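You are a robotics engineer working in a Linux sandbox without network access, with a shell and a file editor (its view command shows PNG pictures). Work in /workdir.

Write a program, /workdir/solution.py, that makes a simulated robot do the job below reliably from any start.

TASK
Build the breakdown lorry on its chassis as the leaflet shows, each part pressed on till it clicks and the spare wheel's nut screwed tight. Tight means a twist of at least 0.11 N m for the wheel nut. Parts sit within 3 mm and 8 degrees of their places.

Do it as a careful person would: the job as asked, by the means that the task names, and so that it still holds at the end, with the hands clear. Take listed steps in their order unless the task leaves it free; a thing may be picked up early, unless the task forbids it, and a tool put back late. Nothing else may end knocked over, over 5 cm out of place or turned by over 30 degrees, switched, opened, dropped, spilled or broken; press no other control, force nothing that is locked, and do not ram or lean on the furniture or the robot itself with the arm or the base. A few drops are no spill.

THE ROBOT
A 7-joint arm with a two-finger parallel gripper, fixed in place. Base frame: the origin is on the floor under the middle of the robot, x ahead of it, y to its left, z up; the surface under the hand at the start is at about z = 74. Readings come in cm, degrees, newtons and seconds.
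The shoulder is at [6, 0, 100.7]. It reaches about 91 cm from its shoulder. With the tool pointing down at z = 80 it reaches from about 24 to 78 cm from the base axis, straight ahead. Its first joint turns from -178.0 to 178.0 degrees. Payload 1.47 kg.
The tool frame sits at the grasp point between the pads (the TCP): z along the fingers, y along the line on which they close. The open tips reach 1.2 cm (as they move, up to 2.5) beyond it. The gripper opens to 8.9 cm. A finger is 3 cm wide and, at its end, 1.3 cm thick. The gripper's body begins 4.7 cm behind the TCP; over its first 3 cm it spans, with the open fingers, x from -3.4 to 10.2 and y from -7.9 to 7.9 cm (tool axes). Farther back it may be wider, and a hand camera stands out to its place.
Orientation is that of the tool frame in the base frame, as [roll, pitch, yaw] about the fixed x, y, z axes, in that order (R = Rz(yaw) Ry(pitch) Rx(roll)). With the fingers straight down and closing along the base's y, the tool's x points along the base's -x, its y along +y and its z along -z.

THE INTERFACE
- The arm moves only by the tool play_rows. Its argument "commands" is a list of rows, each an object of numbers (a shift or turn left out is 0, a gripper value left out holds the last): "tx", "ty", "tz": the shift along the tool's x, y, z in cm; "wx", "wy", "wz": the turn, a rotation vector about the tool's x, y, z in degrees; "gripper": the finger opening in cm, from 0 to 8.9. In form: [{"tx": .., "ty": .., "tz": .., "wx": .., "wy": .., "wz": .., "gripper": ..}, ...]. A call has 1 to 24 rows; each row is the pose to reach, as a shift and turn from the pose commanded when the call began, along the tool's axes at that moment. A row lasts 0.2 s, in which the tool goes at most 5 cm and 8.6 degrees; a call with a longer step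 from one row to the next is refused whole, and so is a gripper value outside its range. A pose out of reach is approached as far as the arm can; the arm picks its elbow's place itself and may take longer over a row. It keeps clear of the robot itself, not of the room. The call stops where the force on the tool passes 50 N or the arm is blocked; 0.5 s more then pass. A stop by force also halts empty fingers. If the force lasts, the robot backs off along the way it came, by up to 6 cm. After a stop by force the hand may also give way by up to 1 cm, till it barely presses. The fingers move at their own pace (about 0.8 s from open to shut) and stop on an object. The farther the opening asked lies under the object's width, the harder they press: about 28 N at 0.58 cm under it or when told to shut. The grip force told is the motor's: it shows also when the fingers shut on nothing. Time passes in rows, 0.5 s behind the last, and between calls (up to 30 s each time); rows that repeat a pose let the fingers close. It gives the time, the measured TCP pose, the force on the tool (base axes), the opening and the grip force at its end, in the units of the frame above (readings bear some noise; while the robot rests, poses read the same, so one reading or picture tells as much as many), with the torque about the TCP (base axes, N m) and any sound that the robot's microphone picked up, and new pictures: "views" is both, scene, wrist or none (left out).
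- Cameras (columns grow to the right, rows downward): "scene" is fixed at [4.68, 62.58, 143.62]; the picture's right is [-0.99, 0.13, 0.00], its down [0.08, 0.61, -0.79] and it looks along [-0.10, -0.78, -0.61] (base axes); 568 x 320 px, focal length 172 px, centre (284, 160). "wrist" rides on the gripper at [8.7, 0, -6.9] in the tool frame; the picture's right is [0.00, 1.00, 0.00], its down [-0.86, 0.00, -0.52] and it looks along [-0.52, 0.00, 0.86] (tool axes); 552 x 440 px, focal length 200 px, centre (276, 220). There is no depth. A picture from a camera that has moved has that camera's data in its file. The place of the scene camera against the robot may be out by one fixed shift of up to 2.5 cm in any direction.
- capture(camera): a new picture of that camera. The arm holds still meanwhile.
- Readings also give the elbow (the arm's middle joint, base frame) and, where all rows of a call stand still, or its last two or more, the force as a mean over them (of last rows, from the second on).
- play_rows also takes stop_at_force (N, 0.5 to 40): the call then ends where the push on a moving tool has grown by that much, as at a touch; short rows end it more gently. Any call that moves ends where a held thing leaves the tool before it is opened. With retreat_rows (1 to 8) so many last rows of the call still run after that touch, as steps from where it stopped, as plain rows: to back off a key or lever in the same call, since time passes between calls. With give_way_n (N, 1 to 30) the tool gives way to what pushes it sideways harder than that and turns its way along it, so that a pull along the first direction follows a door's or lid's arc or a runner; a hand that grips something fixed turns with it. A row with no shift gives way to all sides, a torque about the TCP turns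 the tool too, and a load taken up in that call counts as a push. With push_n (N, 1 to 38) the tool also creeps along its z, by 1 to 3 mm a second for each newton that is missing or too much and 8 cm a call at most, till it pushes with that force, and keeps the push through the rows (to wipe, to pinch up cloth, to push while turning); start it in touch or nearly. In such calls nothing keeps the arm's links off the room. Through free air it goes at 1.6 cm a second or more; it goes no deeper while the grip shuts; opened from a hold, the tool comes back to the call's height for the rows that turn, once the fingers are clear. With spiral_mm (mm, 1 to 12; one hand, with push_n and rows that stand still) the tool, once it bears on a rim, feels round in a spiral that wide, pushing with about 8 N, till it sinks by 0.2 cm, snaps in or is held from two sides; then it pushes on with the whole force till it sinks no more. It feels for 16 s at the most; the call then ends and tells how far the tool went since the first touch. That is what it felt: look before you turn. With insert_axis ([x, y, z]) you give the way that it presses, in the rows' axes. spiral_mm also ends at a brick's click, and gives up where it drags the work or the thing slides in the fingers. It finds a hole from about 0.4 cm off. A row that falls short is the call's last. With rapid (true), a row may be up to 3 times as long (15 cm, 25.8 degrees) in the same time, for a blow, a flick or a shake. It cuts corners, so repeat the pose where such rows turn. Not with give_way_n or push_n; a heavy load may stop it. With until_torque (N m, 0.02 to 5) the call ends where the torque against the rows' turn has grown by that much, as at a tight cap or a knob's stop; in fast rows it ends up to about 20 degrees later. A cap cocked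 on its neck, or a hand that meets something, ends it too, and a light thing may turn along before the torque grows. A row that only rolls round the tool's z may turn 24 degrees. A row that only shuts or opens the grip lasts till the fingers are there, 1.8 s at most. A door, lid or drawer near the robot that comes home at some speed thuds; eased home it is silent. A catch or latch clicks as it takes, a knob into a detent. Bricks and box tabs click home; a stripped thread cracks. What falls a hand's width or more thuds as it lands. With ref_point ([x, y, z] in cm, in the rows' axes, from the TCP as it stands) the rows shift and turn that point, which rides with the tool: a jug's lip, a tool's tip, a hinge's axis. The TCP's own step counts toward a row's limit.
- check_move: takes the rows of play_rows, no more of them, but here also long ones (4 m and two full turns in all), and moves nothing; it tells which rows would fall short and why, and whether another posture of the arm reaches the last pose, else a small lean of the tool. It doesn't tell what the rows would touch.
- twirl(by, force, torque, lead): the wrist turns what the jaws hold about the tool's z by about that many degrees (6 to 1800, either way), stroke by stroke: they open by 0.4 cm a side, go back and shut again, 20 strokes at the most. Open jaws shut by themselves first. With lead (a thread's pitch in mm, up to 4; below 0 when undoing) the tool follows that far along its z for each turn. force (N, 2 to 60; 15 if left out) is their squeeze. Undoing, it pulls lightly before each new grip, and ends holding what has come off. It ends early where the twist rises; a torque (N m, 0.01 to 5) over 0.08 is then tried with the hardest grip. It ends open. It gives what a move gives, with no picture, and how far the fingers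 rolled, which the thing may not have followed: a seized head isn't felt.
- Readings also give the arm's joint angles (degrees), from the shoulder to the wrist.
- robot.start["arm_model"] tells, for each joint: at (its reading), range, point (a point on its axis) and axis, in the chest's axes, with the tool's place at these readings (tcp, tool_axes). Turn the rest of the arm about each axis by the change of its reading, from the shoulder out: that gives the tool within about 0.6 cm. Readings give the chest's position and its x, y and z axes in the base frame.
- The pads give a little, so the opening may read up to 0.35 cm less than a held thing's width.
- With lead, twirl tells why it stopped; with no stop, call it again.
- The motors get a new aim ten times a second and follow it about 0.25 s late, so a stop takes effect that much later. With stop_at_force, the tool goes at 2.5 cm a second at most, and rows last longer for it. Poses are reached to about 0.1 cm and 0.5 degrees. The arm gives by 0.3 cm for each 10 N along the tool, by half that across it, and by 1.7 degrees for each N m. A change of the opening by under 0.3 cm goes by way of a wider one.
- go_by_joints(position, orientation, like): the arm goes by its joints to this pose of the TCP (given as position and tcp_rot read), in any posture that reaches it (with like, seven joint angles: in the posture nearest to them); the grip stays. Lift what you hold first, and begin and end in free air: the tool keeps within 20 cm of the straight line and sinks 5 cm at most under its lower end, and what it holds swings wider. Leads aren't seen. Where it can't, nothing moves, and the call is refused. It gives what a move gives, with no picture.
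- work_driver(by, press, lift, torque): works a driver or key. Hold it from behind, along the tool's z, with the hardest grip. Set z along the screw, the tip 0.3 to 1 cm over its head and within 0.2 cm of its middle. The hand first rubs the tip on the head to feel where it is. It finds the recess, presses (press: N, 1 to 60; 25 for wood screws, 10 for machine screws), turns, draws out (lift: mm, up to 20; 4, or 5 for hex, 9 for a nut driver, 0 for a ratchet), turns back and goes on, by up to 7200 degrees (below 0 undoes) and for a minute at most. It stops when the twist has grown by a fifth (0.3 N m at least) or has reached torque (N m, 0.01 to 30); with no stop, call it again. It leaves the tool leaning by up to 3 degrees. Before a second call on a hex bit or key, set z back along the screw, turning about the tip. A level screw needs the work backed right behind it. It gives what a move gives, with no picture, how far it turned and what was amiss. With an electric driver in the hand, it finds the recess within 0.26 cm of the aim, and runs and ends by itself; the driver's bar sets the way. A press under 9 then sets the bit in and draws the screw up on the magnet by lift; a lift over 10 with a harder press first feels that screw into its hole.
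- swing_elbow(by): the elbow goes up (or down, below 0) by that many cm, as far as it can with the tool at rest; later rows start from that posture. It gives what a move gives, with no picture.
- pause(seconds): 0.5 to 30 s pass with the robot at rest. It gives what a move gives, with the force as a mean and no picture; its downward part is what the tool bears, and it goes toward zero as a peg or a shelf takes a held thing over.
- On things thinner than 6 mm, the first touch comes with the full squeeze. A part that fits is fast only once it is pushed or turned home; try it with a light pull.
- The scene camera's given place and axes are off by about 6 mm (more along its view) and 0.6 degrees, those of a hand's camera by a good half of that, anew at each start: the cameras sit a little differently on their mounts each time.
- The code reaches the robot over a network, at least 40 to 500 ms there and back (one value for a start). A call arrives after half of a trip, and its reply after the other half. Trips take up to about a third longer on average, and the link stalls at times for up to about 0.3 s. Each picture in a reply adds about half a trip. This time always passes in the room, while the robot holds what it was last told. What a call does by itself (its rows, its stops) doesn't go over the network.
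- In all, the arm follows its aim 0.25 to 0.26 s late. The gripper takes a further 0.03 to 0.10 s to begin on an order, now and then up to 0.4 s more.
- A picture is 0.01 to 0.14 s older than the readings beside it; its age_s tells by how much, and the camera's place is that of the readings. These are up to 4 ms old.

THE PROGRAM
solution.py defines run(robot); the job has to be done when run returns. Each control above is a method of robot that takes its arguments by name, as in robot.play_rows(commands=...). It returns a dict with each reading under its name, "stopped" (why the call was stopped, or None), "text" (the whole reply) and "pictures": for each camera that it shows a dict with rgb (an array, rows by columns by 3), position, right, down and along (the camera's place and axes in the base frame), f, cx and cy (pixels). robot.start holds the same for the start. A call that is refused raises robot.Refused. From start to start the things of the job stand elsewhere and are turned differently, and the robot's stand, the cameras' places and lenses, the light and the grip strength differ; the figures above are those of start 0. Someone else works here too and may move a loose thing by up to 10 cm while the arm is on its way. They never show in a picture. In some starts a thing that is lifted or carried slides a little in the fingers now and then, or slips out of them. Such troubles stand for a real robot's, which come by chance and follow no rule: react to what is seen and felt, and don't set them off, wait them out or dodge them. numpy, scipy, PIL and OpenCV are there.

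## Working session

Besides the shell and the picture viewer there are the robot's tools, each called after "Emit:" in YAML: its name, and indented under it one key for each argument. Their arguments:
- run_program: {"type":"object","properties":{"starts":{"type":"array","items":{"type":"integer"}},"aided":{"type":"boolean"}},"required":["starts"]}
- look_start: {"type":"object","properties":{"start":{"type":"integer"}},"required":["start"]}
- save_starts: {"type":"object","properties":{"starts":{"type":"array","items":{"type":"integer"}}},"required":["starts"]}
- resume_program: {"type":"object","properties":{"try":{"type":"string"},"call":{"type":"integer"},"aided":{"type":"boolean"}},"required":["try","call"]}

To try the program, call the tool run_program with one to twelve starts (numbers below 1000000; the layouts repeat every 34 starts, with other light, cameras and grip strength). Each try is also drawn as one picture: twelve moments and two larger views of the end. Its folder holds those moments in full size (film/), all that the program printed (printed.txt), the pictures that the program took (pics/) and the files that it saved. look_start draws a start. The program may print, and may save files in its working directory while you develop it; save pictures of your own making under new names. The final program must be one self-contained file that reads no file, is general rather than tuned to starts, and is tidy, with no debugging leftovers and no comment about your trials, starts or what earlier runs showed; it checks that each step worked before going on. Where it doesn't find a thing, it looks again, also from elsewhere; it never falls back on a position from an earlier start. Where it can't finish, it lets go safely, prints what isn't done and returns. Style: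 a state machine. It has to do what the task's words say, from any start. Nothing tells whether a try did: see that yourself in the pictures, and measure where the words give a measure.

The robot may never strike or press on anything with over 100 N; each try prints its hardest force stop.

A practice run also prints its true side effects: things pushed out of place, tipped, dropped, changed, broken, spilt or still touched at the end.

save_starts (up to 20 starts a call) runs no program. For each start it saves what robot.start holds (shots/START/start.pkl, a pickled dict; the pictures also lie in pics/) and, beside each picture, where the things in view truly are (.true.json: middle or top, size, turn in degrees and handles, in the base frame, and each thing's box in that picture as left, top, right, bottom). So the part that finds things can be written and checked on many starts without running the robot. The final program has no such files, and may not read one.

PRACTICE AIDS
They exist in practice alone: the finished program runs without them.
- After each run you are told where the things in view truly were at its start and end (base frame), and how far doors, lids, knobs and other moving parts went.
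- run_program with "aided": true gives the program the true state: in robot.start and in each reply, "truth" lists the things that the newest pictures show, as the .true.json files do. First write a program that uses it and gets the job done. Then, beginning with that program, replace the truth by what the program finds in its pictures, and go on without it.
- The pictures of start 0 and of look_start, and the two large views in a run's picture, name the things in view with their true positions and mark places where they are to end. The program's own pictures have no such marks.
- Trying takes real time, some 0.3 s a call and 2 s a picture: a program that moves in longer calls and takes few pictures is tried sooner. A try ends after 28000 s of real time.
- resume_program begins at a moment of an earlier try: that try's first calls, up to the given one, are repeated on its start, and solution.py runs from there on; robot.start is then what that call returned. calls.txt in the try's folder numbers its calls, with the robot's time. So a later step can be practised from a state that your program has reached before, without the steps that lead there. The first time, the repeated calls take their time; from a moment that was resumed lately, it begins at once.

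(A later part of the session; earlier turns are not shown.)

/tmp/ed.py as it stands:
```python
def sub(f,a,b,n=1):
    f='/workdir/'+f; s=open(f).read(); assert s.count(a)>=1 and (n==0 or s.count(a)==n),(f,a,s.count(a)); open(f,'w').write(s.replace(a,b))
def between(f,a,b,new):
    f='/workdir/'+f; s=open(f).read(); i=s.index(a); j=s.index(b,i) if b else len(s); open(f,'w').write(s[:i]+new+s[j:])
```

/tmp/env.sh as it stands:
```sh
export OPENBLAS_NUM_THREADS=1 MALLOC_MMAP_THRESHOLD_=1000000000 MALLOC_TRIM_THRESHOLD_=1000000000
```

Emit:
run_program:
  starts: [9,2,6,13,15,16,17,18,20]
  aided: true

```text
start 9: the program ran to its end; ended at 1473 s after 424 calls; force stops 0; side effects: none; picture: runs/015_start9/film.png
truly, at the start (base frame, cm): spare wheel middle [56.5, 7.2, 75.0], turned 26.0 degrees; drive motor middle [19.9, 72.0, 75.8], turned -42.0 degrees; lorry bonnet middle [25.3, 75.5, 76.3], turned -45.0 degrees; front bumper middle [32.1, 36.9, 74.8], turned -19.0 degrees; dashboard middle [10.6, 64.8, 76.3], turned 87.0 degrees; lorry seat middle [24.2, 51.2, 76.4], turned -1.0 degrees; lorry seat middle [30.5, 45.0, 76.0], turned 92.0 degrees; lorry cab middle [32.4, 64.6, 78.1], turned -43.0 degrees; battery pack middle [11.1, 52.5, 75.3], turned 74.0 degrees; exhaust stack middle [54.8, 20.2, 78.3], turned -44.0 degrees; exhaust stack middle [59.0, 15.9, 78.3], turned -45.0 degrees; crane post middle [51.6, 27.9, 76.3], turned 53.0 degrees; crane jib middle [72.1, 1.6, 77.9], turned -26.0 degrees; light bar middle [87.0, 24.7, 74.9], turned 61.0 degrees; wheel nut middle [82.7, 9.8, 74.7], turned 74.0 degrees; cab parts tray middle [23.3, 64.4, 74.6], turned -45.0 degrees
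truly, at the end (base frame, cm): spare wheel middle [54.4, 40.3, 81.6], turned 100.0 degrees; lorry bonnet middle [43.7, 53.7, 83.2], turned -46.0 degrees; front bumper middle [35.7, 57.2, 78.5], turned -133.0 degrees; lorry cab middle [47.1, 47.7, 84.3], turned -46.0 degrees; battery pack middle [50.4, 44.4, 81.9], turned 134.0 degrees; exhaust stack middle [52.3, 46.8, 84.5], turned -45.0 degrees; exhaust stack middle [48.0, 42.6, 84.5], turned -46.0 degrees; crane post middle [58.7, 35.9, 82.9], turned 134.0 degrees; crane jib middle [59.7, 34.9, 88.5], turned -46.0 degrees; light bar middle [46.6, 48.3, 88.4], turned 134.0 degrees; wheel nut middle [54.4, 40.3, 83.4], turned 101.0 degrees; lorry chassis middle [49.4, 45.4, 78.9], turned -46.0 degrees; lorry leaflet middle [72.4, 66.6, 87.3], turned -46.0 degrees; crane parts tray middle [67.2, 20.5, 74.6], turned -45.0 degrees; cab parts tray middle [23.3, 64.4, 74.6], turned -45.0 degrees
The lorry is built.
mounted 15 pics 139 real 2020s waiting 1550s

start 2: the program ran to its end; ended at 1218 s after 361 calls; force stops 0; side effects: none; picture: runs/015_start2/film.png
truly, at the start (base frame, cm): spare wheel middle [40.3, -15.1, 75.0], turned -116.0 degrees; drive motor middle [45.3, 29.0, 75.4], turned 82.0 degrees; lorry bonnet middle [71.3, 45.5, 76.3], turned -90.0 degrees; front bumper middle [45.4, 12.5, 74.8], turned 30.0 degrees; dashboard middle [52.2, 31.9, 76.3], turned 178.0 degrees; lorry seat middle [57.3, 30.3, 76.4], turned 137.0 degrees; lorry seat middle [44.8, 40.5, 76.0], turned -42.0 degrees; lorry cab middle [68.6, 32.8, 78.1], turned -88.0 degrees; battery pack middle [53.5, 21.9, 75.3], turned 37.0 degrees; exhaust stack middle [53.0, -14.5, 78.3], turned -89.0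 degrees; exhaust stack middle [53.0, -20.5, 78.3], turned -90.0 degrees; crane post middle [51.9, -41.3, 76.3], turned 78.0 degrees; crane jib middle [51.5, 3.9, 77.9], turned -19.0 degrees; light bar middle [43.0, -6.9, 74.9], turned -63.0 degrees; wheel nut middle [44.7, -25.5, 74.7], turned 3.0 degrees; crane parts tray middle [62.0, -23.0, 74.6], turned -90.0 degrees
truly, at the end (base frame, cm): spare wheel middle [66.8, 0.8, 81.6], turned -130.0 degrees; lorry bonnet middle [67.0, 17.9, 82.5], turned -91.0 degrees; front bumper middle [67.0, 22.7, 81.4], turned -91.0 degrees; lorry cab middle [66.9, 11.2, 84.3], turned -91.0 degrees; battery pack middle [66.9, 6.6, 81.9], turned 89.0 degrees; exhaust stack middle [69.9, 6.9, 84.5], turned -90.0 degrees; exhaust stack middle [63.9, 6.9, 84.5], turned -90.0 degrees; crane post middle [66.7, -5.4, 82.9], turned 89.0 degrees; crane jib middle [66.7, -6.7, 88.5], turned -91.0 degrees; light bar middle [66.9, 12.0, 88.4], turned -91.0 degrees; wheel nut middle [66.8, 0.8, 83.4], turned 14.0 degrees; lorry chassis middle [66.9, 7.9, 78.9], turned -91.0 degrees; lorry leaflet middle [98.7, 8.0, 87.3], turned -93.0 degrees; crane parts tray middle [62.0, -23.0, 74.6], turned -90.0 degrees; cab parts tray middle [62.0, 39.0, 74.6], turned -90.0 degrees
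The lorry is built.
mounted 15 pics 115 real 1779s waiting 1416s

start 6: the program ran to its end; ended at 1107 s after 330 calls; force stops 0; side effects: none; picture: runs/015_start6/film.png
truly, at the start (base frame, cm): spare wheel middle [51.8, -32.0, 75.4], turned -87.0 degrees; drive motor middle [34.5, 25.8, 75.4], turned 21.0 degrees; lorry bonnet middle [61.3, 30.5, 76.3], turned -90.0 degrees; front bumper middle [42.3, 29.2, 75.2], turned 2.0 degrees; dashboard middle [46.8, 29.4, 76.3], turned -3.0 degrees; lorry seat middle [34.0, 14.6, 76.0], turned -143.0 degrees; lorry seat middle [44.8, 17.2, 76.4], turned 51.0 degrees; lorry cab middle [41.1, 4.0, 77.7], turned -98.0 degrees; battery pack middle [43.2, -9.8, 75.3], turned -92.0 degrees; exhaust stack middle [43.0, -29.5, 78.3], turned -89.0 degrees; exhaust stack middle [43.0, -35.5, 78.3], turned -90.0 degrees; crane post middle [30.1, -49.9, 76.3], turned -134.0 degrees; crane jib middle [40.7, -54.5, 77.9], turned 31.0 degrees; light bar middle [35.0, -39.9, 74.9], turned 178.0 degrees; wheel nut middle [31.9, -26.9, 74.7], turned -70.0 degrees; lorry chassis middle [57.0, -7.0, 78.9], turned -90.0 degrees
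truly, at the end (base frame, cm): spare wheel middle [56.9, -14.1, 81.6], turned -81.0 degrees; lorry bonnet middle [57.0, 3.0, 82.5], turned -90.0 degrees; front bumper middle [57.0, 7.7, 81.4], turned -89.0 degrees; lorry cab middle [57.0, -3.7, 84.3], turned -90.0 degrees; battery pack middle [57.0, -8.3, 81.9], turned -90.0 degrees; exhaust stack middle [60.0, -8.0, 84.5], turned -90.0 degrees; exhaust stack middle [54.0, -8.0, 84.5], turned -90.0 degrees; crane post middle [56.9, -20.3, 82.9], turned -90.0 degrees; crane jib middle [57.0, -21.7, 88.5], turned -90.0 degrees; light bar middle [57.0, -2.9, 88.4], turned -90.0 degrees; wheel nut middle [57.0, -14.1, 83.4], turned -50.0 degrees; lorry chassis middle [57.0, -7.0, 78.9], turned -90.0 degrees; lorry leaflet middle [88.5, -7.5, 87.3], turned -93.0 degrees; crane parts tray middle [52.0, -38.0, 74.6], turned -90.0 degrees; cab parts tray middle [52.0, 24.0, 74.6], turned -90.0 degrees
The lorry is built.
mounted 15 pics 110 real 1542s waiting 1223s

start 13: the program ran to its end; ended at 1034 s after 324 calls; force stops 0; side effects: none; picture: runs/015_start13/film.png
truly, at the start (base frame, cm): spare wheel middle [39.6, -30.4, 75.0], turned 177.0 degrees; drive motor middle [45.2, 55.8, 75.4], turned -82.0 degrees; lorry bonnet middle [66.3, 45.5, 76.3], turned -90.0 degrees; front bumper middle [38.1, 37.9, 74.8], turned -116.0 degrees; dashboard middle [50.0, 14.2, 75.9], turned 83.0 degrees; lorry seat middle [51.1, 31.3, 76.4], turned 83.0 degrees; lorry seat middle [39.0, 44.2, 76.0], turned -110.0 degrees; lorry cab middle [63.6, 32.8, 78.1], turned -88.0 degrees; battery pack middle [38.3, 26.3, 75.3], turned 54.0 degrees; exhaust stack middle [48.0, -14.5, 78.3], turned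 -89.0 degrees; exhaust stack middle [48.0, -20.5, 78.3], turned -90.0 degrees; crane post middle [72.3, -38.4, 76.3], turned -12.0 degrees; crane jib middle [65.3, -28.9, 78.3], turned -88.0 degrees; light bar middle [66.0, -16.2, 75.3], turned 0.0 degrees; wheel nut middle [44.6, -2.8, 74.7], turned 39.0 degrees; crane parts tray middle [57.0, -23.0, 74.6], turned -90.0 degrees
truly, at the end (base frame, cm): spare wheel middle [61.9, 0.9, 81.6], turned 153.0 degrees; lorry bonnet middle [62.0, 18.0, 82.5], turned -90.0 degrees; front bumper middle [62.0, 22.7, 81.4], turned -90.0 degrees; lorry cab middle [62.0, 11.3, 84.3], turned -90.0 degrees; battery pack middle [61.9, 6.7, 81.9], turned 90.0 degrees; exhaust stack middle [64.9, 7.0, 84.5], turned -91.0 degrees; exhaust stack middle [58.9, 7.0, 84.5], turned -90.0 degrees; crane post middle [61.9, -5.3, 82.9], turned -90.0 degrees; crane jib middle [61.9, -6.7, 88.5], turned -90.0 degrees; light bar middle [62.0, 12.1, 88.4], turned 90.0 degrees; wheel nut middle [61.9, 0.9, 83.4], turned 50.0 degrees; lorry chassis middle [61.9, 8.0, 78.9], turned -90.0 degrees; lorry leaflet middle [93.1, 7.9, 87.3], turned -88.0 degrees; crane parts tray middle [57.0, -23.0, 74.6], turned -90.0 degrees; cab parts tray middle [57.0, 39.0, 74.6], turned -90.0 degrees
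The lorry is built.
mounted 15 pics 105 real 1523s waiting 1176s

start 15: the program ran to its end; ended at 1026 s after 328 calls; force stops 0; side effects: none; picture: runs/015_start15/film.png
truly, at the start (base frame, cm): spare wheel middle [34.1, -24.4, 75.0], turned 89.0 degrees; drive motor middle [42.4, 16.8, 75.8], turned 172.0 degrees; lorry bonnet middle [61.3, 30.5, 76.3], turned -90.0 degrees; front bumper middle [44.3, 31.3, 75.2], turned -164.0 degrees; dashboard middle [33.7, 10.4, 75.9], turned 19.0 degrees; lorry seat middle [46.6, 6.7, 76.0], turned 110.0 degrees; lorry seat middle [34.6, 31.2, 76.0], turned -55.0 degrees; lorry cab middle [58.6, 17.8, 78.1], turned -88.0 degrees; battery pack middle [34.3, 1.3, 75.3], turned 1.0 degrees; exhaust stack middle [43.0, -29.5, 78.3], turned -89.0 degrees; exhaust stack middle [43.0, -35.5, 78.3], turned -90.0 degrees; crane post middle [29.9, -34.0, 76.3], turned 124.0 degrees; crane jib middle [31.7, -41.8, 77.9], turned -138.0 degrees; light bar middle [43.9, -15.6, 74.9], turned -1.0 degrees; wheel nut middle [39.5, -53.9, 74.7], turned -17.0 degrees; lorry chassis middle [57.0, -7.0, 78.9], turned -90.0 degrees
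truly, at the end (base frame, cm): spare wheel middle [56.9, -14.1, 81.6], turned 110.0 degrees; lorry bonnet middle [56.9, 3.0, 82.5], turned -90.0 degrees; front bumper middle [56.9, 7.7, 81.4], turned -90.0 degrees; lorry cab middle [56.9, -3.7, 84.3], turned -90.0 degrees; battery pack middle [56.9, -8.3, 81.9], turned -90.0 degrees; exhaust stack middle [59.9, -8.0, 84.5], turned -90.0 degrees; exhaust stack middle [53.9, -8.0, 84.5], turned -91.0 degrees; crane post middle [56.9, -20.3, 82.9], turned 90.0 degrees; crane jib middle [56.9, -21.6, 88.5], turned -90.0 degrees; light bar middle [56.9, -2.9, 88.4], turned 90.0 degrees; wheel nut middle [56.9, -14.1, 83.4], turned -7.0 degrees; lorry chassis middle [56.9, -7.0, 78.9], turned -90.0 degrees; lorry leaflet middle [87.7, -8.6, 87.3], turned -92.0 degrees; crane parts tray middle [52.0, -38.0, 74.6], turned -90.0 degrees; cab parts tray middle [52.0, 24.0, 74.6], turned -90.0 degrees
The lorry is built.
mounted 15 pics 105 real 1501s waiting 1189s

start 16: the program ran to its end; ended at 806 s after 257 calls; force stops 0; side effects: none; picture: runs/015_start16/film.png
truly, at the start (base frame, cm): spare wheel middle [39.2, 34.7, 75.0], turned 121.0 degrees; drive motor middle [33.2, 51.3, 75.4], turned -97.0 degrees; lorry bonnet middle [61.3, 65.5, 76.3], turned -90.0 degrees; front bumper middle [42.8, 58.1, 75.2], turned -165.0 degrees; dashboard middle [36.0, 58.2, 75.9], turned -155.0 degrees; lorry seat middle [41.7, 42.5, 76.0], turned -77.0 degrees; lorry seat middle [44.1, 25.6, 76.0], turned 7.0 degrees; lorry cab middle [58.6, 52.8, 78.1], turned -88.0 degrees; battery pack middle [33.8, 42.8, 75.3], turned -130.0 degrees; exhaust stack middle [43.0, 5.5, 78.3], turned -89.0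 degrees; exhaust stack middle [43.0, -0.5, 78.3], turned -90.0 degrees; crane post middle [36.3, 13.2, 76.3], turned -153.0 degrees; crane jib middle [67.8, -14.9, 77.9], turned 176.0 degrees; light bar middle [33.1, -0.7, 74.9], turned 140.0 degrees; wheel nut middle [44.2, -20.2, 74.7], turned 54.0 degrees; crane parts tray middle [52.0, -3.0, 74.6], turned -90.0 degrees
truly, at the end (base frame, cm): spare wheel middle [39.2, 34.7, 75.0], turned 121.0 degrees; drive motor middle [57.0, 38.0, 82.1], turned -90.0 degrees; lorry bonnet middle [61.3, 65.5, 76.3], turned -90.0 degrees; front bumper middle [57.0, 42.7, 81.4], turned -90.0 degrees; dashboard middle [57.0, 32.7, 82.5], turned -90.0 degrees; lorry seat middle [55.6, 29.9, 82.6], turned -90.0 degrees; lorry cab middle [57.0, 31.3, 84.3], turned -90.0 degrees; exhaust stack middle [43.0, 5.5, 78.3], turned -89.0 degrees; exhaust stack middle [43.0, -0.5, 78.3], turned -90.0 degrees; crane post middle [36.3, 13.2, 76.3], turned -153.0 degrees; crane jib middle [67.8, -14.9, 77.9], turned 176.0 degrees; light bar middle [33.1, -0.7, 74.9], turned 140.0 degrees; wheel nut middle [44.2, -20.2, 74.7], turned 54.0 degrees; cab parts tray middle [52.0, 59.0, 74.6], turned -90.0 degrees; lorry chassis middle [57.0, 28.0, 78.9], turned -90.0 degrees; lorry leaflet middle [88.3, 29.7, 87.3], turned -91.0 degrees
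Held up in approach: the arm fell short.
Held up in approach: stopped in row 9: the arm was blocked (forearm on something outside); the commanded pose is now the measured one.
Held up in approach: stopped in row 3: the arm was blocked; the commanded pose is now the measured one.
Held up in approach: stopped in row 8: the arm was blocked (forearm on something outside); the commanded pose is now the measured one.
Held up in approach: stopped in row 3: the arm was blocked (forearm on something outside); the commanded pose is now the measured one.
Held up in approach: stopped in row 8: the arm was blocked (forearm on something outside); the commanded pose is now the measured one.
Giving up: the bonnet could not be mounted.
Not done: bonnet, spare wheel, wheel nut, light bar, exhaust stack, exhaust stack, crane post, crane jib.
mounted 7 pics 103 real 1066s waiting 820s

start 17: the program ran to its end; ended at 1067 s after 351 calls; force stops 0; side effects: none; picture: runs/015_start17/film.png
truly, at the start (base frame, cm): spare wheel middle [45.0, -1.5, 75.0], turned -21.0 degrees; drive motor middle [36.2, 24.4, 75.4], turned -152.0 degrees; lorry bonnet middle [61.3, 40.5, 76.3], turned -90.0 degrees; front bumper middle [35.3, 38.1, 74.8], turned -168.0 degrees; dashboard middle [48.8, 41.5, 76.3], turned 2.0 degrees; lorry seat middle [39.6, 11.3, 76.0], turned 174.0 degrees; lorry seat middle [40.6, 16.0, 76.0], turned -61.0 degrees; lorry cab middle [58.6, 27.8, 78.1], turned -88.0 degrees; battery pack middle [43.8, 40.3, 75.7], turned 151.0 degrees; exhaust stack middle [43.0, -19.5, 78.3], turned -89.0 degrees; exhaust stack middle [43.0, -25.5, 78.3], turned -90.0 degrees; crane post middle [56.6, -44.1, 76.3], turned 164.0 degrees; crane jib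 middle [68.4, -42.2, 77.9], turned -101.0 degrees; light bar middle [61.0, -21.2, 75.3], turned 0.0 degrees; wheel nut middle [52.5, -37.3, 75.1], turned 10.0 degrees; lorry chassis middle [57.0, 3.0, 78.9], turned -90.0 degrees
truly, at the end (base frame, cm): spare wheel middle [56.9, -4.1, 81.6], turned -13.0 degrees; lorry bonnet middle [56.9, 13.0, 82.5], turned -90.0 degrees; front bumper middle [56.9, 17.8, 81.4], turned -90.0 degrees; lorry cab middle [56.9, 6.3, 84.3], turned -90.0 degrees; battery pack middle [56.9, 1.7, 81.9], turned 90.0 degrees; exhaust stack middle [59.9, 2.0, 84.5], turned -89.0 degrees; exhaust stack middle [53.9, 2.0, 84.5], turned -89.0 degrees; crane post middle [56.9, -10.3, 82.9], turned 90.0 degrees; crane jib middle [56.9, -11.6, 88.5], turned -90.0 degrees; light bar middle [56.9, 7.1, 88.4], turned 90.0 degrees; wheel nut middle [56.9, -4.1, 83.4], turned -11.0 degrees; lorry chassis middle [56.9, 3.0, 78.9], turned -90.0 degrees; lorry leaflet middle [88.4, 7.6, 87.3], turned -93.0 degrees; crane parts tray middle [52.0, -28.0, 74.6], turned -90.0 degrees; cab parts tray middle [52.0, 34.0, 74.6], turned -90.0 degrees
The lorry is built.
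mounted 15 pics 113 real 1572s waiting 1236s

start 18: the program ran to its end; ended at 1292 s after 387 calls; force stops 0; side effects: none; picture: runs/015_start18/film.png
truly, at the start (base frame, cm): spare wheel middle [51.4, -58.5, 75.0], turned 113.0 degrees; drive motor middle [50.4, 2.0, 75.4], turned 11.0 degrees; lorry bonnet middle [38.1, 22.8, 75.9], turned -143.0 degrees; front bumper middle [48.7, 25.2, 75.2], turned 21.0 degrees; dashboard middle [53.9, 26.5, 76.3], turned 2.0 degrees; lorry seat middle [37.5, -10.0, 76.0], turned -12.0 degrees; lorry seat middle [38.3, -15.3, 76.0], turned 139.0 degrees; lorry cab middle [38.4, 5.4, 77.7], turned 125.0 degrees; battery pack middle [49.0, -12.6, 75.3], turned -105.0 degrees; exhaust stack middle [48.0, -34.5, 78.3], turned -89.0 degrees; exhaust stack middle [48.0, -40.5, 78.3], turned -90.0 degrees; crane post middle [40.5, -40.9, 76.3], turned 2.0 degrees; crane jib middle [46.2, -25.9, 77.9], turned 21.0 degrees; light bar middle [62.5, -51.3, 75.3], turned 97.0 degrees; wheel nut middle [56.8, -48.0, 75.1], turned -90.0 degrees; lorry chassis middle [62.0, -12.0, 78.9], turned -90.0 degrees
truly, at the end (base frame, cm): spare wheel middle [62.0, -19.1, 81.6], turned 118.0 degrees; lorry bonnet middle [62.0, -2.0, 82.5], turned -90.0 degrees; front bumper middle [62.0, 2.7, 81.4], turned -90.0 degrees; lorry seat middle [63.4, -10.1, 82.6], turned -90.0 degrees; lorry seat middle [60.5, -10.1, 82.6], turned -90.0 degrees; lorry cab middle [62.0, -8.7, 84.3], turned -90.0 degrees; battery pack middle [62.0, -13.3, 81.9], turned 90.0 degrees; exhaust stack middle [59.0, -13.0, 84.5], turned -91.0 degrees; exhaust stack middle [65.0, -13.0, 84.5], turned -91.0 degrees; crane post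 middle [61.9, -25.3, 82.9], turned 90.0 degrees; crane jib middle [61.9, -26.7, 88.5], turned -90.0 degrees; light bar middle [62.0, -7.9, 88.4], turned 90.0 degrees; wheel nut middle [62.0, -19.1, 83.4], turned -91.0 degrees; lorry chassis middle [62.0, -12.0, 78.9], turned -90.0 degrees; lorry leaflet middle [93.3, -10.5, 87.3], turned -87.0 degrees; crane parts tray middle [57.0, -43.0, 74.6], turned -90.0 degrees
The lorry is built.
mounted 15 pics 123 real 1831s waiting 1425s

start 20: the program ran to its end; ended at 387 s after 105 calls; force stops 0; side effects: none; picture: runs/015_start20/film.png
truly, at the start (base frame, cm): spare wheel middle [44.7, -22.6, 75.0], turned 128.0 degrees; drive motor middle [43.6, 21.8, 75.4], turned -143.0 degrees; lorry bonnet middle [71.3, 30.5, 76.3], turned -90.0 degrees; front bumper middle [54.7, 27.0, 75.2], turned -43.0 degrees; dashboard middle [44.1, 41.0, 75.9], turned -72.0 degrees; lorry seat middle [56.7, 43.1, 76.0], turned -29.0 degrees; lorry seat middle [47.1, -7.3, 76.0], turned 11.0 degrees; lorry cab middle [68.6, 17.8, 78.1], turned -88.0 degrees; battery pack middle [38.3, 30.3, 75.3], turned 132.0 degrees; exhaust stack middle [53.0, -29.7, 78.3], turned -89.0 degrees; exhaust stack middle [53.1, -35.7, 78.3], turned -89.0 degrees; crane post middle [43.5, -46.9, 76.3], turned -116.0 degrees; crane jib middle [68.3, -47.0, 78.3], turned -177.0 degrees; light bar middle [71.0, -31.3, 75.3], turned 0.0 degrees; wheel nut middle [52.4, -39.6, 75.1], turned -109.0 degrees; cab parts tray middle [62.0, 24.0, 74.6], turned -90.0 degrees
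truly, at the end (base frame, cm): spare wheel middle [44.7, -22.6, 75.0], turned 128.0 degrees; drive motor middle [45.8, 16.9, 75.3], turned -89.0 degrees; lorry bonnet middle [71.3, 30.5, 76.3], turned -90.0 degrees; front bumper middle [54.7, 27.0, 75.2], turned -43.0 degrees; dashboard middle [44.1, 41.0, 75.9], turned -72.0 degrees; lorry seat middle [56.7, 43.1, 76.0], turned -29.0 degrees; lorry seat middle [47.1, -7.3, 76.0], turned 11.0 degrees; lorry cab middle [68.6, 17.8, 78.1], turned -88.0 degrees; battery pack middle [67.0, -8.3, 81.9], turned 90.0 degrees; exhaust stack middle [53.0, -29.7, 78.3], turned -89.0 degrees; exhaust stack middle [53.1, -35.7, 78.3], turned -89.0 degrees; crane post middle [43.5, -46.9, 76.3], turned -116.0 degrees; crane jib middle [68.3, -47.0, 78.3], turned -177.0 degrees; light bar middle [71.0, -31.3, 75.3], turned 0.0 degrees; wheel nut middle [52.4, -39.6, 75.1], turned -109.0 degrees; cab parts tray middle [62.0, 24.0, 74.6], turned -90.0 degrees
Held up in approach: out of reach.
Held up in approach: out of reach.
Held up in approach: out of reach.
Held up in approach: out of reach.
Held up in approach: out of reach.
Held up in approach: out of reach.
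Giving up: the drive motor could not be mounted.
Not done: drive motor, dashboard, seat, seat, cab, bumper, bonnet, spare wheel, wheel nut, light bar, exhaust stack, exhaust stack, crane post, crane jib.
mounted 1 pics 53 real 522s waiting 344s
```

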